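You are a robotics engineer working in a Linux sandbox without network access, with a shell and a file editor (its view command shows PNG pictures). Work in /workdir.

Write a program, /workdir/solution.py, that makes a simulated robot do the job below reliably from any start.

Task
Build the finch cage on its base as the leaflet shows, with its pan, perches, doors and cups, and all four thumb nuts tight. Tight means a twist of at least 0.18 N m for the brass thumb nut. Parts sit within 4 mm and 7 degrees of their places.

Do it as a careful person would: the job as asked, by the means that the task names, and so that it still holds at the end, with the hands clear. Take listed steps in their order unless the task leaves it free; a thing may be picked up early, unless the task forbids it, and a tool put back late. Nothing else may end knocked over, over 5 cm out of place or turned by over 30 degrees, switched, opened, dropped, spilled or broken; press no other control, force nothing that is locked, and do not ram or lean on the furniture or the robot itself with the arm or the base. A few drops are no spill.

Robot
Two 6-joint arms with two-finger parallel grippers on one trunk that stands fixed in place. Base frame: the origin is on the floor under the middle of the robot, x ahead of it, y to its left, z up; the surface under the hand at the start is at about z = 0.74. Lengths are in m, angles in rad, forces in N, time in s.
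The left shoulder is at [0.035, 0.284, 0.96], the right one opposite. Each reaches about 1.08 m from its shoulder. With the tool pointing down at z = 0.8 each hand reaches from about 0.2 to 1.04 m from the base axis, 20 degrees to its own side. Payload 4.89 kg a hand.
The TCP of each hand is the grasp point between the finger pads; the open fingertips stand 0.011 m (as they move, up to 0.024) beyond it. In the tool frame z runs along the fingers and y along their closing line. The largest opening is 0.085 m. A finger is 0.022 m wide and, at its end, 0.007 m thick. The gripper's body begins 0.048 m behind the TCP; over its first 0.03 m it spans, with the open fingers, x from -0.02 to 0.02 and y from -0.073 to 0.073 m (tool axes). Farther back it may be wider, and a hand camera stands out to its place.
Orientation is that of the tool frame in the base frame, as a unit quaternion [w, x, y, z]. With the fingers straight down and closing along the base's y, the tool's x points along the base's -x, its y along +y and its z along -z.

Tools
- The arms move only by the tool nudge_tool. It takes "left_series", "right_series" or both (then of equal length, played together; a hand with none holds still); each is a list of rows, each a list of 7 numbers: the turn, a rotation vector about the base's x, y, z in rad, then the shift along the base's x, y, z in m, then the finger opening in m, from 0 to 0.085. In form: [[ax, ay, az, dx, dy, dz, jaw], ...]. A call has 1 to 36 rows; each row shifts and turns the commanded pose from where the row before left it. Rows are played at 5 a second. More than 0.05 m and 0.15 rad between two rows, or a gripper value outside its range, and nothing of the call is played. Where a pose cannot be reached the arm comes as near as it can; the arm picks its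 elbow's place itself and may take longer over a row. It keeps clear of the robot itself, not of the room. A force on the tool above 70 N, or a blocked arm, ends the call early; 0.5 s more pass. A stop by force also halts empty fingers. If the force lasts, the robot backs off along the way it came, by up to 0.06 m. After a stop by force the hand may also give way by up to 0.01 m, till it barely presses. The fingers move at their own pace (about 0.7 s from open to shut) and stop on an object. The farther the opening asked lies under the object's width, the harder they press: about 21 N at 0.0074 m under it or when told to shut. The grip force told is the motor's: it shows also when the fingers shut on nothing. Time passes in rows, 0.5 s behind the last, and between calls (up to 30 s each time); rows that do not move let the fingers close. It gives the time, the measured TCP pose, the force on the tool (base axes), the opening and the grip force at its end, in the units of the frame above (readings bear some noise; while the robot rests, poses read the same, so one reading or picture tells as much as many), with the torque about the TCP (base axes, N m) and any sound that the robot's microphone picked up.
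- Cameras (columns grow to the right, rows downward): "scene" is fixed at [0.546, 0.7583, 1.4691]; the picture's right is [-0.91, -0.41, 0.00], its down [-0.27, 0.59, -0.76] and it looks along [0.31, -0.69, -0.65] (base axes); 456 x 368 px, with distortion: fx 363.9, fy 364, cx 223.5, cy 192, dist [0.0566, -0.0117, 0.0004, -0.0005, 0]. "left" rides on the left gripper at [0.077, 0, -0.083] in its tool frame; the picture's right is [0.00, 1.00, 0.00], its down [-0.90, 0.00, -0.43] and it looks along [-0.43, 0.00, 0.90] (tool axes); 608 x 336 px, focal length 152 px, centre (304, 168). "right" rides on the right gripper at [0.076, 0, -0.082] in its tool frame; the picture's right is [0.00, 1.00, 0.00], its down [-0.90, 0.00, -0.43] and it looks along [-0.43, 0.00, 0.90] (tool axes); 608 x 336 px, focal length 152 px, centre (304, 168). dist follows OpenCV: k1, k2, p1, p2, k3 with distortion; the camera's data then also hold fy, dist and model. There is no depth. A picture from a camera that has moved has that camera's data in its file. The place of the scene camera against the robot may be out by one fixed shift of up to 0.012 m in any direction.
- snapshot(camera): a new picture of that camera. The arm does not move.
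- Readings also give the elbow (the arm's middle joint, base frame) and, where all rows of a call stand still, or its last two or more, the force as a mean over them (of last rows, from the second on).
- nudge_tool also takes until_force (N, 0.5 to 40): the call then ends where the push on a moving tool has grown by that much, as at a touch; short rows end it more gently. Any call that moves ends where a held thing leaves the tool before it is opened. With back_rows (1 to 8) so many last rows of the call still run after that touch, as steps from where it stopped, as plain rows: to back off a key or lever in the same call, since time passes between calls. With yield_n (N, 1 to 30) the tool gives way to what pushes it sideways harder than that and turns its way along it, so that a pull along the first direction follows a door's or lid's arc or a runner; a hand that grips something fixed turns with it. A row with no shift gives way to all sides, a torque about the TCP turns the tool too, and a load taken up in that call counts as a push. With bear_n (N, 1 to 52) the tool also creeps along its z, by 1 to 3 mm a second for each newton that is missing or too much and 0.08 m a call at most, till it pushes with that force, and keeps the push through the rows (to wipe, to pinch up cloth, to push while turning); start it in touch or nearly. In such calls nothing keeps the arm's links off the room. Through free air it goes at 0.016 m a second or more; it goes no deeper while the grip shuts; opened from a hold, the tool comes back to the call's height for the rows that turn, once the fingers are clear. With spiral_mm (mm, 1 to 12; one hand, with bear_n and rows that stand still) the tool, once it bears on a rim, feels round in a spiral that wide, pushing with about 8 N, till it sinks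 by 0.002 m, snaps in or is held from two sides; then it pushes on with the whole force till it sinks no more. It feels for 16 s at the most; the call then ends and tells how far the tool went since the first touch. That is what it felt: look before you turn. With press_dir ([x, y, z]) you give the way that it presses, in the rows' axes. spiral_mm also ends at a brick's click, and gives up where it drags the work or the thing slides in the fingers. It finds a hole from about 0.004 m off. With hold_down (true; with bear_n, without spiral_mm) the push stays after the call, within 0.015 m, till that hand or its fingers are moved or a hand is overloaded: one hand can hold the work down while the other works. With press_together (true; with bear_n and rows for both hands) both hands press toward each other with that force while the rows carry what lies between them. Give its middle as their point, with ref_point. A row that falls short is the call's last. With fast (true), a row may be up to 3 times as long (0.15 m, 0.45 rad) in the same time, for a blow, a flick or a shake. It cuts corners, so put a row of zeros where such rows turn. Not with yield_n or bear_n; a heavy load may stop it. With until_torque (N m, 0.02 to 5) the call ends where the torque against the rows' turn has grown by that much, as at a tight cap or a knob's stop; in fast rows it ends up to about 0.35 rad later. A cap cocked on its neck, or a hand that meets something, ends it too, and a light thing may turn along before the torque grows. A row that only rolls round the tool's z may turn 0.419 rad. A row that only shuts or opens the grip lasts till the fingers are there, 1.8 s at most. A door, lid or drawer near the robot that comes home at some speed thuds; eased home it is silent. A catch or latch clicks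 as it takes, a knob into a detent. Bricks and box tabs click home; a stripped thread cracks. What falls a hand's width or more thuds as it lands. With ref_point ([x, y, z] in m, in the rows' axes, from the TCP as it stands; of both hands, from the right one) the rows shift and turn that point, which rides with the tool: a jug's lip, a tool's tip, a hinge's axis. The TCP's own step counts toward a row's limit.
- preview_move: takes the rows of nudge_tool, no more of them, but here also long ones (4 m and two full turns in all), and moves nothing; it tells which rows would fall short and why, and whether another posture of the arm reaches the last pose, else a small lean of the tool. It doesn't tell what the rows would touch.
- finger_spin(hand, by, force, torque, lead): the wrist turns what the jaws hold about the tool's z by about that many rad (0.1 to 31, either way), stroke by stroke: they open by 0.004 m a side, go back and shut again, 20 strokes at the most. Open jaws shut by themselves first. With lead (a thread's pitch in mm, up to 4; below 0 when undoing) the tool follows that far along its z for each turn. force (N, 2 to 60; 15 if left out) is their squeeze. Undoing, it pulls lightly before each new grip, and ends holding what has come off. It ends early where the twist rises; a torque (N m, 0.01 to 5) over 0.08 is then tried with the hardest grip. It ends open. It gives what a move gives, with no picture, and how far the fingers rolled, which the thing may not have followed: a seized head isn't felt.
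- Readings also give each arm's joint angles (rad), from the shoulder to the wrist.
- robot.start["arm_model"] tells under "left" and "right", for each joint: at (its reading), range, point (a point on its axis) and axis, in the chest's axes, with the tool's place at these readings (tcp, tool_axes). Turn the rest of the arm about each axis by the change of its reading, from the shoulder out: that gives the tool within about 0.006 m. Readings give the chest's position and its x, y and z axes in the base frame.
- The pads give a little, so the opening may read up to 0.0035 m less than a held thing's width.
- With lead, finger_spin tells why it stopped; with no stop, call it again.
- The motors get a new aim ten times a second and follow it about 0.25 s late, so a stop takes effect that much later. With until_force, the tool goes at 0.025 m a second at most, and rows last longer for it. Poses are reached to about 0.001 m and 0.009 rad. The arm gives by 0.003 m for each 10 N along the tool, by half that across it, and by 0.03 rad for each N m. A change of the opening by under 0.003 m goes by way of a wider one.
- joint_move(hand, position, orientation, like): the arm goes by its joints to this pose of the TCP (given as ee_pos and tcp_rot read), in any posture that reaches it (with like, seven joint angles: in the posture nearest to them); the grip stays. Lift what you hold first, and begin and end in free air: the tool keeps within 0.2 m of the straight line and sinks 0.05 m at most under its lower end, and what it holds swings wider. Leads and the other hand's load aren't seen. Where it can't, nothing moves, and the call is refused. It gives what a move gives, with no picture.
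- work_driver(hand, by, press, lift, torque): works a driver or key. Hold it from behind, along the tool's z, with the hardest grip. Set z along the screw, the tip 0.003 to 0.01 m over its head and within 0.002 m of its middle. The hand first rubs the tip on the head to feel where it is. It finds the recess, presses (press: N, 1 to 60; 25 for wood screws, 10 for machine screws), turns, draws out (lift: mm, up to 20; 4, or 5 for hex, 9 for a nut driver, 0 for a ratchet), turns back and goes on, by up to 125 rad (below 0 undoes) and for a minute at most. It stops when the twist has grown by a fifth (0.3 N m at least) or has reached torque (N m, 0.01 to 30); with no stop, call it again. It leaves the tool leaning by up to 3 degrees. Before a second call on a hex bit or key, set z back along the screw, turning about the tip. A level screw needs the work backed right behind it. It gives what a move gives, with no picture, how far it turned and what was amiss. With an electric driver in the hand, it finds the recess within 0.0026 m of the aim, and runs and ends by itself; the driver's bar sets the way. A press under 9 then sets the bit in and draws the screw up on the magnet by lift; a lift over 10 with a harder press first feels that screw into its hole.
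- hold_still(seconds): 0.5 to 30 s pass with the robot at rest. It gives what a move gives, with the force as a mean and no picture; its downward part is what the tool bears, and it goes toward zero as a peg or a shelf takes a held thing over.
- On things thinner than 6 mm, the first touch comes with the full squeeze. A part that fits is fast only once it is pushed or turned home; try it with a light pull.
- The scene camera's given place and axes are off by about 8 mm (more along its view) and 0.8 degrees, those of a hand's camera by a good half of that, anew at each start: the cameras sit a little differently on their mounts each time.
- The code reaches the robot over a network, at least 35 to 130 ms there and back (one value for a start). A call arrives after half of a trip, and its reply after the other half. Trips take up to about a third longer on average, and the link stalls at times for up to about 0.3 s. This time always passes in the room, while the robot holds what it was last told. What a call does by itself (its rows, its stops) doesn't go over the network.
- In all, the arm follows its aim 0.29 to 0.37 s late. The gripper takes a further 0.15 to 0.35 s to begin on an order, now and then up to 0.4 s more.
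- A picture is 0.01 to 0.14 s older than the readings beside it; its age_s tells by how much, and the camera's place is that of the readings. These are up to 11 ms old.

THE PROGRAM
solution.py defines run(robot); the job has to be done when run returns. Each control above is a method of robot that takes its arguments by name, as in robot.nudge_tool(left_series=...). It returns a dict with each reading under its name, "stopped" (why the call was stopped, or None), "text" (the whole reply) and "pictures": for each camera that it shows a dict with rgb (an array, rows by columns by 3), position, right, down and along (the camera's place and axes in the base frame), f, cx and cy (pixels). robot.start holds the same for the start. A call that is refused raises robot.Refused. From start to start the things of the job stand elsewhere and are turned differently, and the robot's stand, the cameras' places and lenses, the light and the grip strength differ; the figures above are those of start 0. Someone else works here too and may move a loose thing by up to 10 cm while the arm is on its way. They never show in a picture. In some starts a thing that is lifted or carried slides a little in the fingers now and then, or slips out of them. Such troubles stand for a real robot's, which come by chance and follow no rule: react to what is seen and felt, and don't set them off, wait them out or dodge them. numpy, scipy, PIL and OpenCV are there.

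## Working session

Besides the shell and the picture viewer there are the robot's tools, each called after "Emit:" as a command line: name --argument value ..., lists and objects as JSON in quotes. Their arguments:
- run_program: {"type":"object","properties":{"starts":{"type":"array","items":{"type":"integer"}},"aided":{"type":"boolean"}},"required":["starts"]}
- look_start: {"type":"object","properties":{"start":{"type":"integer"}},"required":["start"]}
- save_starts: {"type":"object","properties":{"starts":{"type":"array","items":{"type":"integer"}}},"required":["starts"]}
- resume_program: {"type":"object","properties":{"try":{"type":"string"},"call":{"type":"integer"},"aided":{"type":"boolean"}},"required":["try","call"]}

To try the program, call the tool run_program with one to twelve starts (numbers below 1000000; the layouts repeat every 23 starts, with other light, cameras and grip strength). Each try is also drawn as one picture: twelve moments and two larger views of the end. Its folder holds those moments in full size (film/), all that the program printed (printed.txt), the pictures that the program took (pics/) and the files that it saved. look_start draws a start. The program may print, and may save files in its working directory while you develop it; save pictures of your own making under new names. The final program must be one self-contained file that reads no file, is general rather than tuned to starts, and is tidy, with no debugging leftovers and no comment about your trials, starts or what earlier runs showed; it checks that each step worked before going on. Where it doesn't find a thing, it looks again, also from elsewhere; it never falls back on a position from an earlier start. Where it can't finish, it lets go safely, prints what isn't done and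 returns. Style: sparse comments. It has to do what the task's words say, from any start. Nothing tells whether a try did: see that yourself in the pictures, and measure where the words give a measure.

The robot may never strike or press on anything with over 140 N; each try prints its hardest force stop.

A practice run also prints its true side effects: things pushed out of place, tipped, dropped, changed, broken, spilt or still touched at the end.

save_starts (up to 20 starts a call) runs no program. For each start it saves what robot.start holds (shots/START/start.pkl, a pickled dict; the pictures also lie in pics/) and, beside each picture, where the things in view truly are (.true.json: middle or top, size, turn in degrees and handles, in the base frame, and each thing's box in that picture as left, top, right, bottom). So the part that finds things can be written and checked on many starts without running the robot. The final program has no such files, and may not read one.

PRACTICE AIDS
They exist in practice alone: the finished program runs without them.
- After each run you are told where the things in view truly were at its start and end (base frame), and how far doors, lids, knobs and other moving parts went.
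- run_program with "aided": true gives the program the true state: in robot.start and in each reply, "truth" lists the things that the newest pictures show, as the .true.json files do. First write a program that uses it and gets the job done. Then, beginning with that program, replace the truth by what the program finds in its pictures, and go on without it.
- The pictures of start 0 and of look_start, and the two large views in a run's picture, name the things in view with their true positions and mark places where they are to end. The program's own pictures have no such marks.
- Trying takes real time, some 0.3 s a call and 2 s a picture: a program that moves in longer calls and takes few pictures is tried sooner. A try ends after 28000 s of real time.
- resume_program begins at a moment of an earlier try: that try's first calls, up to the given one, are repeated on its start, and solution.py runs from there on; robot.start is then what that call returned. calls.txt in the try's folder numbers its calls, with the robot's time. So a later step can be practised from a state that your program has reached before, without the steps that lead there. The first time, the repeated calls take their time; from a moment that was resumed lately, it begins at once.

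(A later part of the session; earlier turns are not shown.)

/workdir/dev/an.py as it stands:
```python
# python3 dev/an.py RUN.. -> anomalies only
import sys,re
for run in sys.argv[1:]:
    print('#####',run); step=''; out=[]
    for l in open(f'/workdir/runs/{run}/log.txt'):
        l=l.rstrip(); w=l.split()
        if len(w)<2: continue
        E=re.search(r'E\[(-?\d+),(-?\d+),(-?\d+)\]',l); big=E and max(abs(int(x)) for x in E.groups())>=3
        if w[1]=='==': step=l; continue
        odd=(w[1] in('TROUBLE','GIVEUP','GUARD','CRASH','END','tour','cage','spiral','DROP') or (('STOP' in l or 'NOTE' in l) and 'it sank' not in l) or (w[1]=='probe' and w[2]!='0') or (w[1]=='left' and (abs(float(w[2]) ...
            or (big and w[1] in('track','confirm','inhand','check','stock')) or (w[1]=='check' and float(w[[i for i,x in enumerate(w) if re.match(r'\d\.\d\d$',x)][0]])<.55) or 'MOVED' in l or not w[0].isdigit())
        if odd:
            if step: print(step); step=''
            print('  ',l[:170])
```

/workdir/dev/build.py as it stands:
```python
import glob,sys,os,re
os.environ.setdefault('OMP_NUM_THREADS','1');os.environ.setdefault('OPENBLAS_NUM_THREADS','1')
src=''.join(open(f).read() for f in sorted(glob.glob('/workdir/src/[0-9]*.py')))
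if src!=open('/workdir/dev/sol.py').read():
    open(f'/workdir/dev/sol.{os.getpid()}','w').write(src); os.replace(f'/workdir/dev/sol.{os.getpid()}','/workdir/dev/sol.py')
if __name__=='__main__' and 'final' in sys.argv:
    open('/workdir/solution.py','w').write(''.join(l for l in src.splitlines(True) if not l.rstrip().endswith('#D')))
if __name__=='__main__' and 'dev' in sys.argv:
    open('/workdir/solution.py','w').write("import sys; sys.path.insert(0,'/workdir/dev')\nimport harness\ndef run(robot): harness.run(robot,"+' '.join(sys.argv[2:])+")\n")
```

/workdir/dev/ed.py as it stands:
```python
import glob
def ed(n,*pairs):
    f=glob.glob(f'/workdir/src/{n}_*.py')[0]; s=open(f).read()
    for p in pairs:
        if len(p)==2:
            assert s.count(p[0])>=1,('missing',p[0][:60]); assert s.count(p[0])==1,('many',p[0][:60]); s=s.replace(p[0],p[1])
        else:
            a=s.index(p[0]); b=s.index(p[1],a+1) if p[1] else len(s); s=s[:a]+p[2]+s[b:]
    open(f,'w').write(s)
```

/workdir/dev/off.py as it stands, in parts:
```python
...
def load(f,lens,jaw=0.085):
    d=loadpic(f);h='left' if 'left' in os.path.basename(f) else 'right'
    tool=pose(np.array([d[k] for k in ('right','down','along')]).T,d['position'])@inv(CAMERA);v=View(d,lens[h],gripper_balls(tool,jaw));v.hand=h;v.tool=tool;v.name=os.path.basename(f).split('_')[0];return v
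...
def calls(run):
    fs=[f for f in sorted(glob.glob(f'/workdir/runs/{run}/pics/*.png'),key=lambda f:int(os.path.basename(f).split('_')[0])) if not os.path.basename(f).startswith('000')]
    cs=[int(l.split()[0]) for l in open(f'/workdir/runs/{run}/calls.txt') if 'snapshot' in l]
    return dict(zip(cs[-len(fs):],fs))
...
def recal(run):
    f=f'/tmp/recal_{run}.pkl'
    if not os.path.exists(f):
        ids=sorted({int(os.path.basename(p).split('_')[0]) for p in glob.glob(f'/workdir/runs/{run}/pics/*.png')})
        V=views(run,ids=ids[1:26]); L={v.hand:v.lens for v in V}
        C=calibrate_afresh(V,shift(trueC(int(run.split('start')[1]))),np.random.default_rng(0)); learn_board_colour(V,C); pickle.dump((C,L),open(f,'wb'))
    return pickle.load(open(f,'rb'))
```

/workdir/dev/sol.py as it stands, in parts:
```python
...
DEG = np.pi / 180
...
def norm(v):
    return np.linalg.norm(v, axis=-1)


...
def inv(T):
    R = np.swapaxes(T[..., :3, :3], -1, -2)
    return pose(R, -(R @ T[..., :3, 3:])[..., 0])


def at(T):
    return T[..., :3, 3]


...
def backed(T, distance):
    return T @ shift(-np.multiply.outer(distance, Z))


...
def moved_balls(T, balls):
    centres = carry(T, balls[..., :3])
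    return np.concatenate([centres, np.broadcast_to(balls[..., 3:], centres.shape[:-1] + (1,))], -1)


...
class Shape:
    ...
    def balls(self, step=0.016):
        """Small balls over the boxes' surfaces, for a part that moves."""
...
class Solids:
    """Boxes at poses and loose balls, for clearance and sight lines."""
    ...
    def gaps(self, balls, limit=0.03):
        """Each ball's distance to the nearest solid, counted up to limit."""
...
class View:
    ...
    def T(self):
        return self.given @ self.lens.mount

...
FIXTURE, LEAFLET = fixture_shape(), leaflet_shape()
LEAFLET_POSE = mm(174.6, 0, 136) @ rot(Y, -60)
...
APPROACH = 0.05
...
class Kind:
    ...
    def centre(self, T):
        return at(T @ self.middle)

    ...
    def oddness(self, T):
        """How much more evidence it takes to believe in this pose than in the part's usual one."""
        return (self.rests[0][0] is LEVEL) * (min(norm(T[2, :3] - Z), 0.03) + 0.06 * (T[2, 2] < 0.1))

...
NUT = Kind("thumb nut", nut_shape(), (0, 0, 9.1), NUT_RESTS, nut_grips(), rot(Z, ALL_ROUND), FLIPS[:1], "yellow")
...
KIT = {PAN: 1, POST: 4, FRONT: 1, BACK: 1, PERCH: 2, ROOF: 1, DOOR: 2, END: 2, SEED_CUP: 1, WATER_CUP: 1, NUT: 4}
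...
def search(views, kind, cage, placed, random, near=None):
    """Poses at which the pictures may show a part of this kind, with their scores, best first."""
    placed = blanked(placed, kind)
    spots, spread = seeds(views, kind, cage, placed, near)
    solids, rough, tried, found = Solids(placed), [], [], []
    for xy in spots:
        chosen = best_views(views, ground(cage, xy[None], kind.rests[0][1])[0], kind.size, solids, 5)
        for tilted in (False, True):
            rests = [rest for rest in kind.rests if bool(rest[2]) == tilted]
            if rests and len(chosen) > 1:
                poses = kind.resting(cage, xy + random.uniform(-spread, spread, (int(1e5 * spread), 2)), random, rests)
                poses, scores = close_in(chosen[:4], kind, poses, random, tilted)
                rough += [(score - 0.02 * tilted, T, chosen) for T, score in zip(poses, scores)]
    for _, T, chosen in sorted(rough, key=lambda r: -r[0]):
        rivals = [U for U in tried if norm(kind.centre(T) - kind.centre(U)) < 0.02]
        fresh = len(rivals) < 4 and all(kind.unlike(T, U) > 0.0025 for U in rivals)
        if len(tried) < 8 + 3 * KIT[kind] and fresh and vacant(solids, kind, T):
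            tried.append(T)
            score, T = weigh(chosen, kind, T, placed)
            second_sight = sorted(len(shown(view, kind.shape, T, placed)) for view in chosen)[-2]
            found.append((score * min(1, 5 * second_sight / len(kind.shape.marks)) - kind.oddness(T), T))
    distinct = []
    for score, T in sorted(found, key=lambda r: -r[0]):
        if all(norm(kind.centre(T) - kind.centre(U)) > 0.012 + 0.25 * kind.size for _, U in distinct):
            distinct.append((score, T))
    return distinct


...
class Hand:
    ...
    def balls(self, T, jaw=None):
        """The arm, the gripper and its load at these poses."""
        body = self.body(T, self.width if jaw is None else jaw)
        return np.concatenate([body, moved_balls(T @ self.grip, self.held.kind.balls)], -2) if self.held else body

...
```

```bash
cd /workdir/dev; cat seq.py; grep -n "def calls" -A 12 off.py
```

```text
# python3 seq.py RUN a b [scale]: the pictures of calls a..b with the tool's place in the cage frame
from off import *
run,a,b=sys.argv[1],int(sys.argv[2]),int(sys.argv[3]); c=calls(run); L={h:Lens() for h in SIDES}; C=trueC(int(run.split('start')[1])); ims=[]
s=float(sys.argv[4]) if len(sys.argv)>4 else 1
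t={int(l.split()[0]):l.split()[1] for l in open(f'/workdir/runs/{run}/calls.txt')}
for k in sorted(c):
    if a<=k<=b:
        v=load(c[k],L); p=((at(v.tool)-C)*1e3).round().astype(int)
        if norm(at(v.tool)-at(mirrored(REST,SIDES[v.hand])))<.02: continue
        im=cv2.resize((v.rgb[40:336,124:484,::-1] if len(sys.argv)>5 else v.rgb[110:310,204:404,::-1])[::-1,::-1],None,fx=s,fy=s).copy()
        for col,th in (((0,0,0),3),((0,255,0),1)):
            cv2.putText(im,f'{k}{v.hand[0]} {t[k]}',(2,12),0,.45,col,th); cv2.putText(im,str(p.tolist()),(2,26),0,.42,col,th)
        ims.append(im)
flow(ims,W=1850)
64:def calls(run):
65-    fs=[f for f in sorted(glob.glob(f'/workdir/runs/{run}/pics/*.png'),key=lambda f:int(os.path.basename(f).split('_')[0])) if not os.path.basename(f).startswith('000')]
66-    cs=[int(l.split()[0]) for l in open(f'/workdir/runs/{run}/calls.txt') if 'snapshot' in l]
67-    return dict(zip(cs[-len(fs):],fs))
68-def ckstate(run,call=None):
69-    ck=pickle.load(open(f'/workdir/runs/{run}/ck.pkl','rb')); k=max(c for c in ck if call is None or c<=call or c==min(ck)); d=ck[k][1]
70-    L={}
71-    for h,v in zip(SIDES,d['hands']): L[h]=Lens(); L[h].mount,L[h].board=v[1],v[2]
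72-    return d['cage'],L,d
73-def records(run):
74-    f=open(f'/workdir/runs/{run}/meas.pkl','rb'); R=[]
75-    while 1:
76-        try: R.append(pickle.load(f))
```

```bash
cd /workdir/dev; cat > /tmp/nuttest.py <<'E'
import sys; sys.path.insert(0,'/workdir/dev')
from off import *
import sol
run='028_start98'
C,L=recal(run); c=calls(run)
placed=[(FIXTURE.boxes,C),(LEAFLET.boxes,C@LEAFLET_POSE)]
for ids in [(735,737,739),(774,776,778),(706,708,710),(652,654,656)]:
    V=[load(c[i],L,.06) for i in ids]
    v=V[-1]; near=at(backed(v.tool,-APPROACH-.015))
    for seed in range(3):
        f=search(V[:2],NUT,C,placed,np.random.default_rng(seed),near)
        f=[x for x in f if norm(NUT.centre(x[1])-near)<.03]
        print(ids,[(round(s,2),(NUT.centre(inv(C)@T)*1e3).round(1).tolist(),round(np.arccos(T[2,2])/DEG),(Solids(placed).gaps(moved_balls(T,NUT.balls),.05).min()*1e3).round(1)) for s,T in f[:1]])
print(NUT.size,len(NUT.balls),NUT.balls[:,3].max())
E
time python3 /tmp/nuttest.py 2>&1 | sed 's/np.float64//g' | tail -20
```

```text
(735, 737, 739) [((0.67), [-120.1, 227.1, 5.8], 6, (-3.7))]
(735, 737, 739) [((0.59), [-120.6, 227.5, 5.0], 7, (-4.6))]
(735, 737, 739) [((0.67), [-120.2, 227.2, 5.6], 6, (-3.9))]
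(774, 776, 778) [((0.79), [-221.7, -89.6, 4.5], 179, (-0.5))]
(774, 776, 778) [((0.79), [-221.7, -89.6, 4.5], 179, (-0.6))]
(774, 776, 778) [((0.79), [-221.7, -89.6, 4.5], 179, (-0.6))]
(706, 708, 710) [((0.65), [-216.6, 407.8, 9.2], 1, (0.0))]
(706, 708, 710) [((0.63), [-216.5, 407.5, 9.2], 1, (0.0))]
(706, 708, 710) [((0.64), [-216.6, 407.8, 9.2], 1, (0.0))]
(652, 654, 656) [((0.85), [-198.9, -125.7, 8.1], 1, (-1.1))]
(652, 654, 656) [((0.85), [-198.9, -125.6, 8.0], 1, (-1.1))]
(652, 654, 656) [((0.84), [-198.9, -125.6, 8.0], 1, (-1.1))]
0.011851160280748887 40 0.0015
real	0m10.750s
user	0m10.572s
sys	0m0.178s
```

```bash
cd /workdir/dev; python3 - <<'E'
from ed import ed
ed(45,("""    return (gaps < -0.004).mean() < 0.1 and (gaps < -0.0015).mean() < 0.4 and gaps.min() < min(kind.size, 0.045)
""","""    borne = -0.2 * kind.size < gaps.min() < min(kind.size, 0.045)
    return borne and (gaps < -0.004).mean() < 0.1 and (gaps < -0.0015).mean() < 0.4
"""))
E
python3 /tmp/nuttest.py 2>&1 | sed 's/np.float64//g' | tail -20; python3 -c "
from off import *
print([(k.name,round(k.size*1e3)) for k in KIT])"; cat tfind.py | head -40; ls /workdir/runs
```

```text
(735, 737, 739) [((0.55), [-120.5, 228.2, 9.0], 0, (-0.1))]
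(735, 737, 739) [((0.62), [-120.8, 227.5, 5.1], 4, (-4.2))]
(735, 737, 739) [((0.62), [-120.6, 227.4, 5.0], 4, (-4.4))]
(774, 776, 778) [((0.79), [-221.7, -89.6, 4.6], 180, (-0.3))]
(774, 776, 778) [((0.79), [-221.7, -89.6, 4.7], 180, (-0.3))]
(774, 776, 778) [((0.79), [-221.7, -89.6, 4.6], 180, (-0.3))]
(706, 708, 710) [((0.65), [-216.6, 407.8, 9.2], 1, (0.0))]
(706, 708, 710) [((0.63), [-216.5, 407.5, 9.2], 1, (0.0))]
(706, 708, 710) [((0.64), [-216.6, 407.8, 9.2], 1, (0.0))]
(652, 654, 656) [((0.85), [-198.9, -125.7, 8.1], 1, (-1.1))]
(652, 654, 656) [((0.85), [-198.9, -125.6, 8.0], 1, (-1.1))]
(652, 654, 656) [((0.84), [-198.9, -125.6, 8.0], 1, (-1.1))]
0.011851160280748887 40 0.0015
[('pan', 107), ('post', 72), ('front', 115), ('back', 115), ('perch', 60), ('roof', 133), ('door', 40), ('end', 89), ('yellow cup', 34), ('blue cup', 34), ('thumb nut', 12)]
import sys; sys.path.insert(0,'/workdir/dev')
from off import *
np.set_printoptions(precision=0)
for run in sys.argv[1:]:
    V,C=prep(run); placed=[(FIXTURE.boxes,C),(LEAFLET.boxes,C@LEAFLET_POSE)]; rng=np.random.default_rng(0)
    print(run)
    for kind,n in KIT.items():
        t=time.time(); F=search(V,kind,C,placed,rng)
        print(' ',kind.name,f'{time.time()-t:.1f}s',*[f"{s:.2f}{(kind.centre(inv(C)@T)*1e3).round().astype(int).tolist()}t{np.arccos(min(1,T[2,2]))/DEG:.0f}".replace(' ','') for s,T in F[:n+2]])
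        placed+=[(kind.shape.boxes,T) for s,T in F[:n] if s>.5]
002_start1
004_start2
005_start2
006_start0
006_start13
006_start3
006_start9
007_start1
007_start13
007_start14
007_start17
007_start18
007_start21
007_start22
007_start3
007_start4
007_start5
007_start7
007_start9
008_start1
008_start4
009_start18
010_start2
011_start2
012_start2
013_start2
014_start2
015_start23
016_start0
016_start2
016_start6
016_start8
017_start10
017_start11
017_start12
017_start15
018_start12
018_start16
018_start19
018_start20
019_start12
020_start12
021_start12
022_start10
022_start18
022_start20
022_start8
023_start25
023_start34
023_start36
023_start38
024_start36
024_start42
024_start45
024_start46
025_start47
025_start55
025_start56
025_start65
026_start55
027_start49
027_start50
027_start51
027_start61
028_start122
028_start152
028_start178
028_start98
029_start205
029_start238
029_start265
029_start292
```

```bash
cd /workdir/dev; python3 - <<'E'
from ed import ed
ed(45,("""    borne = -0.2 * kind.size < gaps.min() < min(kind.size, 0.045)
    return borne and (gaps < -0.004).mean() < 0.1 and (gaps < -0.0015).mean() < 0.4
""","""    return (gaps < -0.004).mean() < 0.1 and (gaps < -0.0015).mean() < 0.4 and gaps.min() < min(kind.size, 0.045)
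"""),
("""            found.append((score * min(1, 5 * second_sight / len(kind.shape.marks)) - kind.oddness(T), T))
""","""            sunk = kind is NUT and solids.gaps(moved_balls(T, kind.balls), 0.005).min() < -0.0025
            found.append((score * min(1, 5 * second_sight / len(kind.shape.marks)) - kind.oddness(T) - 0.15 * sunk, T))
"""))
E
python3 /tmp/nuttest.py 2>&1 | sed 's/np.float64//g' | tail -20; python3 nutchk.py 029_start205 029_start292 2>&1 | tail
```

```text
(735, 737, 739) [((0.55), [-120.2, 227.2, 4.8], 180, (-0.1))]
(735, 737, 739) [((0.58), [-120.2, 227.3, 4.8], 180, (-0.1))]
(735, 737, 739) [((0.56), [-120.2, 227.3, 4.9], 180, (-0.1))]
(774, 776, 778) [((0.79), [-221.7, -89.6, 4.5], 179, (-0.5))]
(774, 776, 778) [((0.79), [-221.7, -89.6, 4.5], 179, (-0.6))]
(774, 776, 778) [((0.79), [-221.7, -89.6, 4.5], 179, (-0.6))]
(706, 708, 710) [((0.65), [-216.6, 407.8, 9.2], 1, (0.0))]
(706, 708, 710) [((0.63), [-216.5, 407.5, 9.2], 1, (0.0))]
(706, 708, 710) [((0.64), [-216.6, 407.8, 9.2], 1, (0.0))]
(652, 654, 656) [((0.85), [-198.9, -125.7, 8.1], 1, (-1.1))]
(652, 654, 656) [((0.85), [-198.9, -125.6, 8.0], 1, (-1.1))]
(652, 654, 656) [((0.84), [-198.9, -125.6, 8.0], 1, (-1.1))]
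0.011851160280748887 40 0.0015
029_start205 | [58, 76, 38, 38] | rear left 0.71[-1.3, 0.3, -0.1] | rear right 0.73[-0.2, -0.0, -1.2] | front left 0.62[-0.5, 0.2, 0.9] | front right 0.81[-1.1, 0.3, -0.6]
029_start292 | [76, 62, 37, 37] | rear left 0.68[0.6, 0.9, -0.1] | rear right 0.63[-0.4, -1.0, -0.4] | front left 0.66[0.4, 0.7, -0.7] | front right 0.65[-0.3, -0.7, -0.6]
```

```bash
cd /workdir; python3 dev/build.py dev "guard=200,until='roof'"; cat solution.py; cd dev; timeout 200 python3 fuzz.py 1 3 2>&1 | tail -3
```

```text
import sys; sys.path.insert(0,'/workdir/dev')
import harness
def run(robot): harness.run(robot,guard=200,until='roof')
3 cpu22
```

Emit:
run_program --starts '[238,265,205,61]' --aided true

```text
start 238: the program ran to its end; ended at 766 s after 356 calls; force stops 0; side effects: none; picture: runs/030_start238/film.png
truly, at the start (base frame, m): zinc sand pan middle [0.695, 0.05, 0.763], turned -90.0 degrees; grooved post middle [0.865, 0.275, 0.824], turned -90.0 degrees; grooved post middle [0.865, -0.175, 0.824], turned -90.0 degrees; grooved post middle [0.865, 0.337, 0.824], turned -90.0 degrees; grooved post middle [0.865, -0.237, 0.824], turned -90.0 degrees; cage front middle [0.953, 0.383, 0.821], turned -90.0 degrees; cage back middle [1.021, 0.383, 0.821], turned 90.0 degrees; ringed cage end middle [0.703, 0.426, 0.773], turned 147.0 degrees; yellow seed cup middle [1.084, 0.412, 0.771], turned 65.0 degrees; sliding mesh door middle [0.634, 0.3, 0.763], turned -42.0 degrees; wooden perch middle [0.704, -0.215, 0.769], turned 0.0 degrees; ringed cage end middle [0.876, -0.466, 0.758], turned 5.0 degrees; blue water cup middle [0.827, -0.302, 0.771], turned -99.0 degrees; sliding mesh door middle [0.649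, 0.37, 0.76], turned -28.0 degrees; wooden perch middle [0.769, -0.215, 0.769], turned 0.0 degrees; cage roof middle [1.077, -0.282, 0.776], turned -18.0 degrees
truly, at the end (base frame, m): zinc sand pan middle [0.829, 0.05, 0.769], turned -90.0 degrees; grooved post middle [0.924, 0.151, 0.854], turned 178.0 degrees; grooved post middle [0.925, -0.049, 0.854], turned 0.0 degrees; grooved post middle [0.794, 0.151, 0.854], turned -97.0 degrees; grooved post middle [0.795, -0.05, 0.854], turned -89.0 degrees; cage front middle [0.795, 0.05, 0.855], turned -89.0 degrees; cage back middle [0.918, 0.05, 0.855], turned 90.0 degrees; ringed cage end middle [0.859, 0.175, 0.855], turned -179.0 degrees; yellow seed cup middle [1.084, 0.412, 0.771], turned 65.0 degrees; sliding mesh door middle [0.779, 0.095, 0.822], turned -89.0 degrees; wooden perch middle [0.859, 0.095, 0.883], turned 90.0 degrees; ringed cage end middle [0.861, -0.073, 0.855], turned 1.0 degrees; blue water cup middle [0.827, -0.302, 0.771], turned -99.0 degrees; sliding mesh door middle [0.781, 0.005, 0.822], turned -90.0 degrees; wooden perch middle [0.86, 0.005, 0.883], turned -90.0 degrees; cage roof middle [1.077, -0.282, 0.776], turned -18.0 degrees

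start 265: the program ran to its end; ended at 827 s after 394 calls; force stops 0; side effects: none; picture: runs/030_start265/film.png
truly, at the start (base frame, m): zinc sand pan middle [0.695, -0.05, 0.763], turned -90.0 degrees; grooved post middle [0.865, 0.175, 0.824], turned -90.0 degrees; grooved post middle [0.865, -0.275, 0.824], turned -90.0 degrees; grooved post middle [0.865, 0.237, 0.824], turned -90.0 degrees; grooved post middle [0.865, -0.337, 0.824], turned -90.0 degrees; cage front middle [0.953, 0.283, 0.821], turned -90.0 degrees; cage back middle [1.021, 0.283, 0.821], turned 90.0 degrees; ringed cage end middle [0.773, 0.332, 0.772], turned -143.0 degrees; yellow seed cup middle [0.851, 0.113, 0.771], turned 58.0 degrees; sliding mesh door middle [0.779, 0.219, 0.763], turned 164.0 degrees; wooden perch middle [0.704, -0.315, 0.769], turned 0.0 degrees; ringed cage end middle [0.75, -0.466, 0.77], turned 93.0 degrees; blue water cup middle [0.896, -0.467, 0.771], turned -22.0 degrees; sliding mesh door middle [0.641, 0.209, 0.763], turned -121.0 degrees; wooden perch middle [0.769, -0.315, 0.769], turned 0.0 degrees; cage roof middle [1.08, -0.405, 0.776], turned -164.0 degrees
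truly, at the end (base frame, m): zinc sand pan middle [0.829, -0.051, 0.769], turned -90.0 degrees; grooved post middle [0.926, 0.049, 0.854], turned 0.0 degrees; grooved post middle [0.925, -0.15, 0.854], turned 1.0 degrees; grooved post middle [0.795, 0.05, 0.854], turned -90.0 degrees; grooved post middle [0.796, -0.15, 0.854], turned -91.0 degrees; cage front middle [0.797, -0.05, 0.855], turned -90.0 degrees; cage back middle [0.919, -0.051, 0.855], turned 90.0 degrees; ringed cage end middle [0.86, 0.073, 0.855], turned -180.0 degrees; yellow seed cup middle [0.851, 0.113, 0.771], turned 58.0 degrees; sliding mesh door middle [0.782, -0.006, 0.821], turned -90.0 degrees; wooden perch middle [0.861, -0.096, 0.883], turned -90.0 degrees; ringed cage end middle [0.86, -0.175, 0.855], turned 0.0 degrees; blue water cup middle [0.896, -0.467, 0.771], turned -22.0 degrees; sliding mesh door middle [0.782, -0.096, 0.821], turned -90.0 degrees; wooden perch middle [0.859, -0.006, 0.883], turned 91.0 degrees; cage roof middle [1.08, -0.405, 0.776], turned -164.0 degrees
Trying again: the perch has shifted in the fingers.

start 205: the program ran to its end; ended at 818 s after 390 calls; force stops 0; side effects: none; picture: runs/030_start205/film.png
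truly, at the start (base frame, m): zinc sand pan middle [0.695, 0.1, 0.763], turned -90.0 degrees; grooved post middle [0.865, 0.325, 0.824], turned -90.0 degrees; grooved post middle [0.865, -0.125, 0.824], turned -90.0 degrees; grooved post middle [0.865, 0.387, 0.824], turned -90.0 degrees; grooved post middle [0.865, -0.187, 0.824], turned -90.0 degrees; cage front middle [0.953, 0.433, 0.821], turned -90.0 degrees; cage back middle [1.021, 0.433, 0.821], turned 90.0 degrees; ringed cage end middle [0.753, 0.583, 0.758], turned -46.0 degrees; yellow seed cup middle [0.676, 0.43, 0.771], turned 88.0 degrees; sliding mesh door middle [0.638, 0.336, 0.763], turned -24.0 degrees; wooden perch middle [0.704, -0.165, 0.769], turned 0.0 degrees; ringed cage end middle [0.771, -0.372, 0.76], turned -73.0 degrees; blue water cup middle [0.842, -0.29, 0.771], turned 104.0 degrees; sliding mesh door middle [0.853, 0.472, 0.76], turned 104.0 degrees; wooden perch middle [0.769, -0.165, 0.769], turned 0.0 degrees; cage roof middle [1.005, -0.282, 0.776], turned 100.0 degrees
truly, at the end (base frame, m): zinc sand pan middle [0.828, 0.1, 0.769], turned -90.0 degrees; grooved post middle [0.924, 0.2, 0.854], turned 180.0 degrees; grooved post middle [0.926, -0.001, 0.854], turned 0.0 degrees; grooved post middle [0.794, 0.2, 0.854], turned -92.0 degrees; grooved post middle [0.794, 0.0, 0.854], turned -88.0 degrees; cage front middle [0.795, 0.1, 0.855], turned -90.0 degrees; cage back middle [0.919, 0.1, 0.855], turned 90.0 degrees; ringed cage end middle [0.859, 0.223, 0.855], turned -180.0 degrees; yellow seed cup middle [0.676, 0.43, 0.771], turned 88.0 degrees; sliding mesh door middle [0.778, 0.146, 0.822], turned -90.0 degrees; wooden perch middle [0.859, 0.145, 0.883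], turned 90.0 degrees; ringed cage end middle [0.861, -0.023, 0.855], turned 0.0 degrees; blue water cup middle [0.844, -0.289, 0.771], turned 102.0 degrees; sliding mesh door middle [0.779, 0.055, 0.822], turned -90.0 degrees; wooden perch middle [0.858, 0.056, 0.883], turned -90.0 degrees; cage roof middle [1.005, -0.282, 0.776], turned 100.0 degrees

start 61: the program ran to its end; ended at 1005 s after 475 calls; force stops 0; side effects: none; picture: runs/030_start61/film.png
truly, at the start (base frame, m): zinc sand pan middle [0.695, 0.05, 0.763], turned -90.0 degrees; grooved post middle [0.865, 0.275, 0.824], turned -90.0 degrees; grooved post middle [0.865, -0.175, 0.824], turned -90.0 degrees; grooved post middle [0.865, 0.337, 0.824], turned -90.0 degrees; grooved post middle [0.865, -0.237, 0.824], turned -90.0 degrees; cage front middle [0.953, 0.383, 0.821], turned -90.0 degrees; cage back middle [1.021, 0.383, 0.821], turned 90.0 degrees; ringed cage end middle [0.669, 0.257, 0.772], turned -137.0 degrees; yellow seed cup middle [0.855, 0.48, 0.771], turned -150.0 degrees; sliding mesh door middle [0.732, 0.259, 0.763], turned 89.0 degrees; wooden perch middle [0.704, -0.215, 0.769], turned 0.0 degrees; ringed cage end middle [0.726, -0.463, 0.758], turned -2.0 degrees; blue water cup middle [0.863, -0.419, 0.759], turned -64.0 degrees; sliding mesh door middle [0.809, 0.261, 0.76], turned -100.0 degrees; wooden perch middle [0.769, -0.215, 0.769], turned 0.0 degrees; cage roof middle [1.062, -0.326, 0.776], turned -16.0 degrees
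truly, at the end (base frame, m): zinc sand pan middle [0.829, 0.05, 0.769], turned -90.0 degrees; grooved post middle [0.925, 0.151, 0.854], turned -180.0 degrees; grooved post middle [0.926, -0.05, 0.854], turned 0.0 degrees; grooved post middle [0.795, 0.151, 0.854], turned -90.0 degrees; grooved post middle [0.796, -0.05, 0.854], turned -90.0 degrees; cage front middle [0.796, 0.05, 0.855], turned -90.0 degrees; cage back middle [0.919, 0.051, 0.855], turned 90.0 degrees; ringed cage end middle [0.861, 0.174, 0.855], turned -180.0 degrees; yellow seed cup middle [0.855, 0.48, 0.771], turned -150.0 degrees; sliding mesh door middle [0.78, 0.096, 0.822], turned -90.0 degrees; wooden perch middle [0.859, 0.095, 0.883], turned 90.0 degrees; ringed cage end middle [0.861, -0.073, 0.855], turned 0.0 degrees; blue water cup middle [0.863, -0.419, 0.759], turned -64.0 degrees; sliding mesh door middle [0.781, 0.005, 0.822], turned -90.0 degrees; wooden perch middle [0.86, 0.005, 0.883], turned -90.0 degrees; cage roof middle [1.062, -0.326, 0.776], turned -16.0 degrees
Trying again: the back has shifted in the fingers.
```

```bash
cd /workdir/dev; for s in 238 265 205 61; do echo "== $s"; python3 an.py 030_start$s 2>&1 | cut -c1-200 | head -40; done
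```

```text
== 238
##### 030_start238
   52 cage [859.3 50.5 750.7] [0.0 -0.1 2.2] 0.79
202 == left end 430s cpu81 05:59
   213 MOVED in hand [-1.1 -0.5 4.3] down is [0.4 -0.0 0.9]
290 == left door 620s cpu94 06:04
   301 MOVED in hand [-1.0 -0.5 2.7] down is [-0.9 -0.0 0.5]
   323 check left door 0.54 [-0.0 -0.3 -0.3] [-0.9 -0.1 0.4] [-70,45,70]t0E[1,0,-1]
356 == roof 766s cpu104 06:08
   356 END 766s cpu104 mem303 missing ['roof', 'rear left thumb nut']
== 265
##### 030_start265
   52 cage [860.2 -50.4 751.4] [-0.0 -0.8 0.3] 0.81
94 == rear right post 197s cpu67 05:53
   114 inhand 2 0.60 [1.5 -0.5 1.2 -0.0 -2.0 0.1] SLID 0.69 [1.5 -0.5 1.2 -0.0 -2.0 0.1] [65,-100,267]t0E[1,-1,-3]
   116 probe 1 1.80 [64,-100,261]t0E[1,0,-2]
   119 inhand 2 0.60 [1.9 -0.5 0.6 -0.0 -1.6 0.1] SLID 0.69 [1.9 -0.5 0.6 -0.0 -1.6 0.1] [63,-100,268]t0E[0,-1,-3]
   121 probe 2 18.83 [65,-101,244]t1E[0,0,-2]
257 == left perch 550s cpu88 06:03
   268 MOVED in hand [8.6 0.2 4.3] down is [0.2 0.3 1.0]
   272 TROUBLE the perch has shifted in the fingers
307 == left door 649s cpu95 06:05
   338 probe 1 5.64 [-69,44,122]t1E[1,-1,0]
   341 probe 2 3.74 [-70,46,124]t0E[0,0,0]
   345 probe 3 5.94 [-70,45,121]t0E[1,0,0]
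   352 probe 4 15.21 [-71,45,112]t0E[-1,-1,1]
   357 check left door 0.52 [-0.3 1.3 -0.0] [-0.0 0.1 0.2] [-70,45,70]t0E[-1,0,1]
357 == right door 750s cpu100 06:08
   389 probe 1 15.29 [-70,-45,112]t0E[-2,0,-1]
394 == roof 827s cpu105 06:10
   394 END 827s cpu105 mem303 missing ['roof', 'rear left thumb nut']
== 205
##### 030_start205
   52 cage [859.6 100.3 751.4] [0.1 -0.6 1.1] 0.82
296 == left door 625s cpu95 06:04
   326 probe 1 6.47 [-70,43,121]t0E[-1,0,-2]
   329 probe 2 6.17 [-70,46,121]t0E[-1,0,-2]
   332 probe 3 6.57 [-70,45,121]t0E[-1,0,-2]
   339 probe 4 16.29 [-71,45,111]t0E[-1,0,-2]
   345 check left door 0.49 [-0.6 0.3 0.9] [-1.5 -0.7 -2.2] [-70,45,70]t0E[2,-1,0]
345 == right door 721s cpu101 06:07
   378 probe 1 7.46 [-71,-46,120]t0E[0,0,-1]
   381 probe 2 8.06 [-70,-44,119]t0E[0,0,-1]
   384 probe 3 16.36 [-70,-45,111]t0E[0,0,-1]
390 == roof 818s cpu106 06:10
   390 END 818s cpu106 mem305 missing ['roof', 'rear left thumb nut']
== 61
##### 030_start61
   52 cage [860.5 50.8 751.1] [0.4 -0.8 0.7] 0.82
203 == back 424s cpu83 05:59
   214 MOVED in hand [1.0 2.0 0.2] down is [0.4 -0.0 0.9]
   218 TROUBLE the back has shifted in the fingers
395 == right door 842s cpu113 06:09
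   441 tour 0.49[-46,210,16]t60E[1,0,-2] 0.32[-20,593,19]t108E[40,379,11] 0.30[-9,546,14]t92E[42,345,8] 0.29[-49,542,18]t15E[3,341,12]
   475 check right door 0.54 [0.7 0.3 0.0] [-0.1 0.2 0.3] [-70,-45,70]t0E[0,1,-1]
475 == roof 1005s cpu128 06:12
   475 END 1005s cpu128 mem400 missing ['roof', 'rear left thumb nut']
```

```bash
cd /workdir/dev; cat tr.py; python3 tr.py 030_start238 post,front,end 120 356 | cut -c1-220 | head -70
```

```text
# python3 tr.py RUN word[,word] from to  -> truth relative to the cage, on change only
import sys,numpy as np,alltruth
run,words,a,b=sys.argv[1],sys.argv[2].split(','),int(sys.argv[3]),int(sys.argv[4])
c=[x for x in alltruth.truth(int(run.split('start')[1])%23) if 'pan' in x['name']][0]['centre']; C=np.array([c[0]+.165,c[1],.752])
seen=set()
for l in open(f'/workdir/runs/{run}/truth.txt'):
    k,r=l.split(' ',1)
    if a<=int(k)<=b:
        o=[f"{w}{((np.array(c)-C)*1e3).round(1).tolist()}{y}{'' if t is None else 't%s'%t}".replace(' ','').replace('.0,',',').replace('.0]',']') for n,c,y,t in eval(r) for w in words if w in n.split() and c]
        n=[x for x in o if x not in seen]; seen|=set(o)
        if n: print(k,*n)
120 post[65,100,102]-179.0t0 post[65,-99,102]0.0t0 post[5,287,72]-90.0t0 post[5,-287,72]-90.0t0 front[93,333,69]-90.0t3 end[-157,376,21]146.0t70 end[16,-516,6]5.0t58
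124 post[5,287,72]-94.0t0
125 post[6,286,113]-94.0t0
126 post[-66,100,285]-90.0t0
127 post[-66,101,285]-90.0t0
130 post[-66,101,266]-90.0t1
131 post[-65,100,267]-90.0t1
132 post[-65,100,244]-90.0t0
133 post[-65,100,102]-90.0t1
134 post[-66,100,102]-90.0t0
147 post[4,-287,112]-90.0t0
148 post[-66,-101,283]-90.0t0
149 post[-66,-101,284]-90.0t0
152 post[-64,-100,267]-90.0t1
153 post[-64,-100,243]-90.0t0
154 post[-64,-100,102]-90.0t0
190 front[94,334,108]-90.0t3
191 front[-65,1,275]-90.0t0
195 front[-64,0,247]-90.0t0
196 front[-63,0,246]-89.0t0
197 front[-64,0,230]-90.0t0
198 post[-65,101,102]-90.0t0 front[-63,0,103]-90.0t1
199 post[-65,100,102]-90.0t0 front[-62,0,103]-90.0t0
211 end[-157,376,22]147.0t70
212 end[-158,376,61]147.0t70
213 end[5,125,270]-180.0t3
214 end[5,126,270]-180.0t3
217 end[-1,124,246]-179.0t0
218 post[65,101,102]-179.0t0 end[-1,124,229]-179.0t0
219 post[64,101,102]178.0t0 end[-1,125,103]-180.0t1
220 end[-1,125,103]-180.0t0
233 end[16,-517,46]5.0t58
234 end[-1,-124,273]0.0t1
235 end[-1,-124,273]0.0t0
236 end[0,-124,273]0.0t0
238 end[1,-123,246]1.0t0
239 end[1,-122,246]1.0t0
240 end[2,-124,229]1.0t0
241 post[-66,101,102]-90.0t0 end[1,-124,103]1.0t0
242 end[1,-123,103]1.0t0
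317 post[-66,100,102]-92.0t0 post[-65,-100,102]-89.0t0 front[-65,0,103]-90.0t0 end[-1,125,103]-179.0t0
318 post[-66,101,102]-97.0t0 post[-66,-100,102]-89.0t0 front[-66,0,103]-90.0t0
352 front[-65,0,103]-89.0t0
```

```bash
cd /workdir/dev; awk '$1>=308 && $1<=324' ../runs/030_start238/log.txt | cut -c1-200; python3 tr.py 030_start238 door,front 305 356 | cut -c1-200;  awk '$1>=340 && $1<=356' ../runs/030_start238/log.txt | cut -c1-200
```

```text
308   mv 664s r 1  [-193.7 -33.1 213.4] e [0.0 -0.1 0.8] 0.63 F [0.8 -0.4 0.6] w13.9 
309   mv 666s l 1  [-169.3 7.6 215.7] e [0.0 0.0 0.0] 0.00 F [-0.1 0.2 0.2] w71.5 
310   mv 667s l 5  [-148.5 44.6 240.7] e [-1.1 -0.4 -0.0] 0.00 F [0.9 0.7 -0.1] w71.5 
311   mv 671s l 14  [-239.5 331.3 311.5] e [-0.9 1.2 2.2] 0.50 F [-0.1 0.4 -0.4] w71.5 
311 put left door right tool z [0.9 0.0 -0.5] x [-0.5 -0.0 -0.9]
312   mv 674s r 13  [-155.1 43.6 162.3] e [0.6 -1.4 -1.2] 0.50 F [0.1 -0.2 0.3] w13.9 
313   mv 679s l 17  [-123.9 98.9 248.3] e [1.1 0.8 -1.0] 0.68 F [0.6 0.5 -0.8] w60.6 
315 inhand 2 0.53 [0.5 1.0 0.4 0.0 -0.2 0.0] SLID 0.61 [0.5 1.0 0.4 0.0 -0.2 0.0] [-124,44,140]t0E[1,0,1]
315 base 0.76 0.76 [-0.5 -0.5 0.0]
316   mv 683s r 11 uf3 [-101.1 44.7 154.0] e [-0.3 -0.0 0.8] 0.23 F [-0.5 0.1 0.3] w13.9 
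317   mv 687s r 17 uf2.5 [-100.9 45.0 133.8] e [-0.2 0.3 0.6] 0.23 F [0.6 0.8 -0.1] w13.9 
317 probe 0 15.38 [-70,45,112]t0E[1,0,2]
318   mv 690s r 9 uf4 [-100.4 45.0 93.9] e [0.3 0.3 3.7] 0.11 F [0.5 -0.3 0.2] w13.9 F!
319   mv 690s r 1 uf8 [-100.5 45.1 93.7] e [0.2 0.4 3.5] 0.53 F [0.1 0.4 6.1] w13.9 
319 left 1.52 True
320   mv 692s r 1  [-100.5 45.1 93.6] e [0.0 0.0 -0.1] 0.11 F [0.6 -0.2 0.1] w24.5 
321   mv 694s r 5  [-142.9 44.0 114.8] e [1.0 -1.1 -3.6] 0.44 F [0.2 -0.3 0.3] w24.5 
323 check left door 0.54 [-0.0 -0.3 -0.3] [-0.9 -0.1 0.4] [-70,45,70]t0E[1,0,-1]
323 == right door 694s cpu99 06:06
324   mv 698s r 17  [-242.6 -428.1 309.4] e [-2.4 1.8 0.0] 0.37 F [1.0 -0.3 -0.1] w24.5 
305 front[-62,0,103]-90.0t0 door[-180,-9,202]-30.0t31 door[-211,320,8]-28.0t60
312 door[-136,44,138]-89.0t1
316 door[-82,45,129]-90.0t1
317 front[-65,0,103]-90.0t0 door[-82,45,109]-90.0t1
318 front[-66,0,103]-90.0t0 door[-82,45,70]-90.0t1
319 door[-82,45,70]-90.0t2
333 door[-213,321,48]-28.0t60
334 door[-184,-9,125]-22.0t42
335 door[-184,-8,125]-22.0t42
341 door[-185,-8,125]-22.0t42
345 door[-135,-45,142]-90.0t1
346 door[-135,-45,142]-89.0t1
349 door[-80,-44,131]-90.0t0
350 door[-81,45,70]-90.0t2 door[-79,-45,131]-90.0t1
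351 door[-79,-45,110]-90.0t1
352 front[-65,0,103]-89.0t0 door[-81,45,69]-89.0t2 door[-78,-45,70]-90.0t0
353 door[-81,45,70]-89.0t2 door[-79,-45,70]-90.0t2
340   mv 734s r 10 uf4 [-198.6 -34.9 131.8] e [-0.5 -0.3 -0.8] 0.32 F [-0.3 0.3 -0.5] w27.7 
341   mv 736s r 1  [-198.3 -35.1 132.0] e [0.3 -0.2 0.2] 0.14 F [1.9 0.0 1.7] w14.4 
342   mv 737s l 1  [-190.3 2.8 147.3] e [0.0 0.0 0.0] 0.00 F [0.4 0.3 -1.2] w71.5 
343   mv 739s l 5  [-187.3 44.6 171.7] e [-0.9 -1.3 -0.7] 0.20 F [-0.1 0.6 -0.1] w71.5 
344   mv 742s l 14  [-238.9 330.6 308.9] e [-0.3 0.5 -0.4] 0.26 F [-0.5 -0.3 -0.2] w71.5 
344 put right door right tool z [0.7 0.0 -0.7] x [-0.7 -0.0 -0.7]
345   mv 746s r 15  [-154.9 -45.6 165.5] e [0.1 -0.6 -0.1] 0.32 F [-1.9 -0.3 0.1] w14.4 
346   mv 751s l 20  [-106.7 2.0 249.9] e [0.9 -0.2 -0.4] 0.34 F [-0.1 -0.2 -0.7] w60.5 
348 inhand 2 0.61 [0.1 0.5 -0.6 -0.0 0.0 0.0]  0.60 [-0.8 0.5 -1.0 0.0 1.2 0.0] [-126,-45,142]t0E[-1,0,-1]
348 base 0.65 0.65 [-0.5 -0.1 0.0]
349   mv 756s r 12 uf3 [-100.3 -44.3 154.2] e [-0.9 0.8 -0.0] 0.33 F [-1.3 0.0 -0.4] w14.4 
350   mv 756s r 1  [-99.2 -45.2 154.6] e [0.2 -0.1 0.4] 0.32 F [-0.5 -0.6 0.6] w14.4 
351   mv 760s r 16 uf2.5 [-99.3 -45.6 134.0] e [0.1 -0.5 -0.2] 0.15 F [0.3 -0.4 -0.9] w14.4 
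351 probe 0 16.21 [-70,-45,111]t0E[-1,0,0]
352   mv 763s r 9 uf4 [-98.9 -44.7 93.2] e [0.5 0.4 2.0] 0.62 F [0.2 0.0 0.2] w14.4 F!
352 left -0.01 True
353   mv 764s r 1  [-98.9 -44.7 93.2] e [0.0 0.0 0.0] 0.00 F [0.7 -0.4 0.4] w25.6 
354   mv 766s r 5  [-134.5 -45.7 127.9] e [0.2 -1.1 -0.2] 0.00 F [-0.6 0.0 0.8] w25.6 
356 check right door 0.56 [0.4 0.3 0.4] [-0.4 -0.9 -0.7] [-70,-45,70]t0E[-1,0,-1]
356 == roof 766s cpu104 06:08
356 END 766s cpu104 mem303 missing ['roof', 'rear left thumb nut']
```

```bash
cd /workdir/dev; awk '$1>=316 && $1<=346' ../runs/030_start205/log.txt | cut -c1-160; python3 tr.py 030_start205 door,front,post 315 390 | cut -c1-200
```

```text
316   mv 672s l 5  [-149.2 46.0 240.2] e [-1.3 -0.6 -0.1] 0.00 F [-0.1 -0.4 0.7] w70.5 
317   mv 675s l 14  [-239.5 279.4 308.9] e [-0.3 -0.6 0.2] 0.26 F [-0.3 -0.5 -0.2] w70.5 
317 put left door right tool z [0.9 0.0 -0.5] x [-0.5 -0.0 -0.9]
318   mv 678s r 13  [-155.5 45.0 162.9] e [0.3 -0.0 0.6] 0.25 F [0.0 0.9 0.5] w14.0 
319   mv 682s l 11  [-90.6 125.8 221.6] e [0.3 0.3 -0.8] 0.35 F [-0.4 -0.2 0.9] w60.4 
321 inhand 2 0.52 [0.5 0.3 0.4 0.0 1.5 -0.0] SLID 0.56 [0.5 0.3 0.4 0.0 1.5 -0.0] [-125,45,142]t2E[-1,0,-1]
321 base 0.67 0.71 [-0.5 -0.9 -0.0]
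322   mv 686s r 12 uf3 [-101.0 44.6 151.6] e [0.1 -0.3 -0.1] 0.24 F [-1.1 -0.3 -0.1] w14.0 
323   mv 689s r 16 uf2.5 [-101.5 44.3 140.9] e [-0.4 -0.6 9.2] 0.60 F [-0.1 0.2 0.6] w14.0 F!
323 probe 0 6.77 [-70,44,121]t1E[-1,1,-1]
324   mv 690s r 2  [-101.3 44.3 152.8] e [0.2 0.0 0.1] 0.10 F [0.1 0.2 -0.1] w14.0 
325   mv 691s r 1 uf3 [-100.8 43.6 151.9] e [0.3 -0.2 0.2] 0.07 F [-0.3 0.2 0.1] w14.0 
326   mv 694s r 16 uf2.5 [-101.0 43.4 141.2] e [0.1 -0.4 9.5] 0.30 F [-0.7 -0.3 0.5] w14.0 F!
326 probe 1 6.47 [-70,43,121]t0E[-1,0,-2]
327   mv 695s r 2  [-100.9 43.4 152.4] e [0.1 0.0 -0.3] 0.19 F [-0.6 0.5 -0.1] w14.0 
328   mv 696s r 1 uf3 [-100.8 46.1 151.4] e [0.3 0.1 -0.3] 0.23 F [-1.0 -0.2 0.3] w14.0 
329   mv 698s r 16 uf2.5 [-100.7 45.8 141.5] e [0.4 -0.2 9.8] 0.30 F [0.8 -0.5 0.5] w14.0 F!
329 probe 2 6.17 [-70,46,121]t0E[-1,0,-2]
330   mv 700s r 2  [-100.9 45.7 152.1] e [-0.2 -0.1 -0.6] 0.19 F [-0.6 0.4 -1.1] w14.0 
331   mv 700s r 1 uf3 [-101.3 45.1 152.2] e [-0.2 0.2 0.5] 0.37 F [-0.7 0.0 -0.2] w14.0 
332   mv 703s r 16 uf2.5 [-100.7 44.7 141.1] e [0.4 -0.2 9.4] 0.44 F [0.0 -0.1 0.3] w14.0 F!
332 probe 3 6.57 [-70,45,121]t0E[-1,0,-2]
333   mv 704s r 2  [-101.0 44.6 152.5] e [-0.3 -0.1 -0.2] 0.00 F [-0.2 -0.8 -0.6] w14.0 
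334   mv 706s r 3  [-156.9 44.6 162.7] e [-0.8 -0.3 0.1] 0.31 F [-0.3 0.6 -0.5] w14.0 
336 inhand 2 0.59 [1.1 0.1 0.9 0.0 -1.2 -0.0] SLID 0.61 [1.1 0.1 0.9 0.0 -1.2 -0.0] [-125,45,143]t3E[0,0,-2]
336 base 0.68 0.71 [-0.7 -0.9 -0.0]
337   mv 709s r 12 uf3 [-101.2 44.6 153.1] e [0.8 -0.4 0.1] 0.19 F [-0.2 -0.1 -0.3] w14.0 
338   mv 710s r 1  [-101.5 45.4 153.3] e [0.5 0.4 0.3] 0.19 F [-0.4 -0.4 0.4] w14.0 
339   mv 714s r 16 uf2.5 [-101.6 45.1 132.7] e [0.4 0.1 -0.3] 0.43 F [0.7 -0.5 0.5] w14.0 
339 probe 4 16.29 [-71,45,111]t0E[-1,0,-2]
340   mv 717s r 9 uf4 [-101.8 45.9 90.5] e [-0.4 0.9 0.5] 0.17 F [0.5 0.6 1.1] w14.0 
341   mv 718s r 8 uf2 [-101.8 45.9 90.6] e [-0.4 0.9 9.6] 0.19 F [-0.4 -0.7 1.1] w14.0 F!
341 left -1.39 True
342   mv 719s r 1  [-101.8 45.9 90.6] e [0.0 0.0 0.0] 0.16 F [0.7 -0.4 -0.2] w24.7 
343   mv 721s r 5  [-144.5 45.3 116.7] e [0.1 -0.8 0.2] 0.16 F [-0.7 -0.1 0.0] w24.7 
345 check left door 0.49 [-0.6 0.3 0.9] [-1.5 -0.7 -2.2] [-70,45,70]t0E[2,-1,0]
345 == right door 721s cpu101 06:07
346   mv 725s r 17  [-240.8 -479.3 308.3] e [-0.8 0.7 -0.4] 0.21 F [-0.2 -0.7 0.1] w24.7 
315 post[64,100,102]180.0t0 post[66,-101,102]0.0t0 post[-66,100,102]-92.0t0 post[-65,-100,102]-89.0t0 front[-64,0,103]-89.0t0 door[-179,-5,206]-32.0t30 door[-7,372,8]104.0t60
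317 door[-179,-5,206]-31.0t30
318 door[-134,45,142]-91.0t0
319 door[-134,45,143]-91.0t0
322 front[-63,0,103]-90.0t1 door[-79,45,132]-91.0t1
323 door[-79,44,121]-91.0t2
324 front[-64,0,103]-90.0t0 door[-79,44,133]-91.0t2
325 front[-63,0,103]-90.0t0 door[-79,44,132]-91.0t2
326 door[-79,44,122]-91.0t2
327 door[-79,43,133]-91.0t2
328 door[-79,46,132]-91.0t2
329 door[-79,46,122]-90.0t2
330 door[-79,46,132]-90.0t2
331 door[-79,45,133]-91.0t2
332 door[-79,45,122]-91.0t2
334 door[-135,45,143]-90.0t2
337 door[-80,45,132]-91.0t1
338 door[-81,46,132]-91.0t1
339 front[-65,0,103]-90.0t0 door[-80,45,112]-91.0t1
340 post[-66,-100,102]-88.0t0 front[-66,0,103]-90.0t0 door[-81,46,70]-91.0t1
342 door[-82,46,70]-90.0t0
354 door[-7,372,8]103.0t60
355 door[-8,371,47]103.0t60
356 door[-233,100,70]148.0t140
357 door[-177,-8,212]2.0t33
364 door[-177,-8,212]3.0t33
368 door[-135,-44,142]-90.0t0
372 door[-81,-46,131]-90.0t0
373 door[-81,46,70]-90.0t0 door[-79,-45,132]-90.0t0
374 door[-79,-45,122]-90.0t0
376 door[-79,-46,131]-90.0t0
377 door[-80,-47,133]-90.0t1
378 door[-81,-46,120]-90.0t0
379 door[-81,-46,133]-90.0t0
380 door[-80,-44,132]-90.0t0
381 door[-80,-44,120]-90.0t0
382 door[-80,-44,133]-90.0t1
383 door[-80,-45,132]-90.0t1
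384 door[-80,-45,111]-90.0t0
385 door[-80,-45,70]-90.0t0
387 door[-81,-45,70]-90.0t2
```

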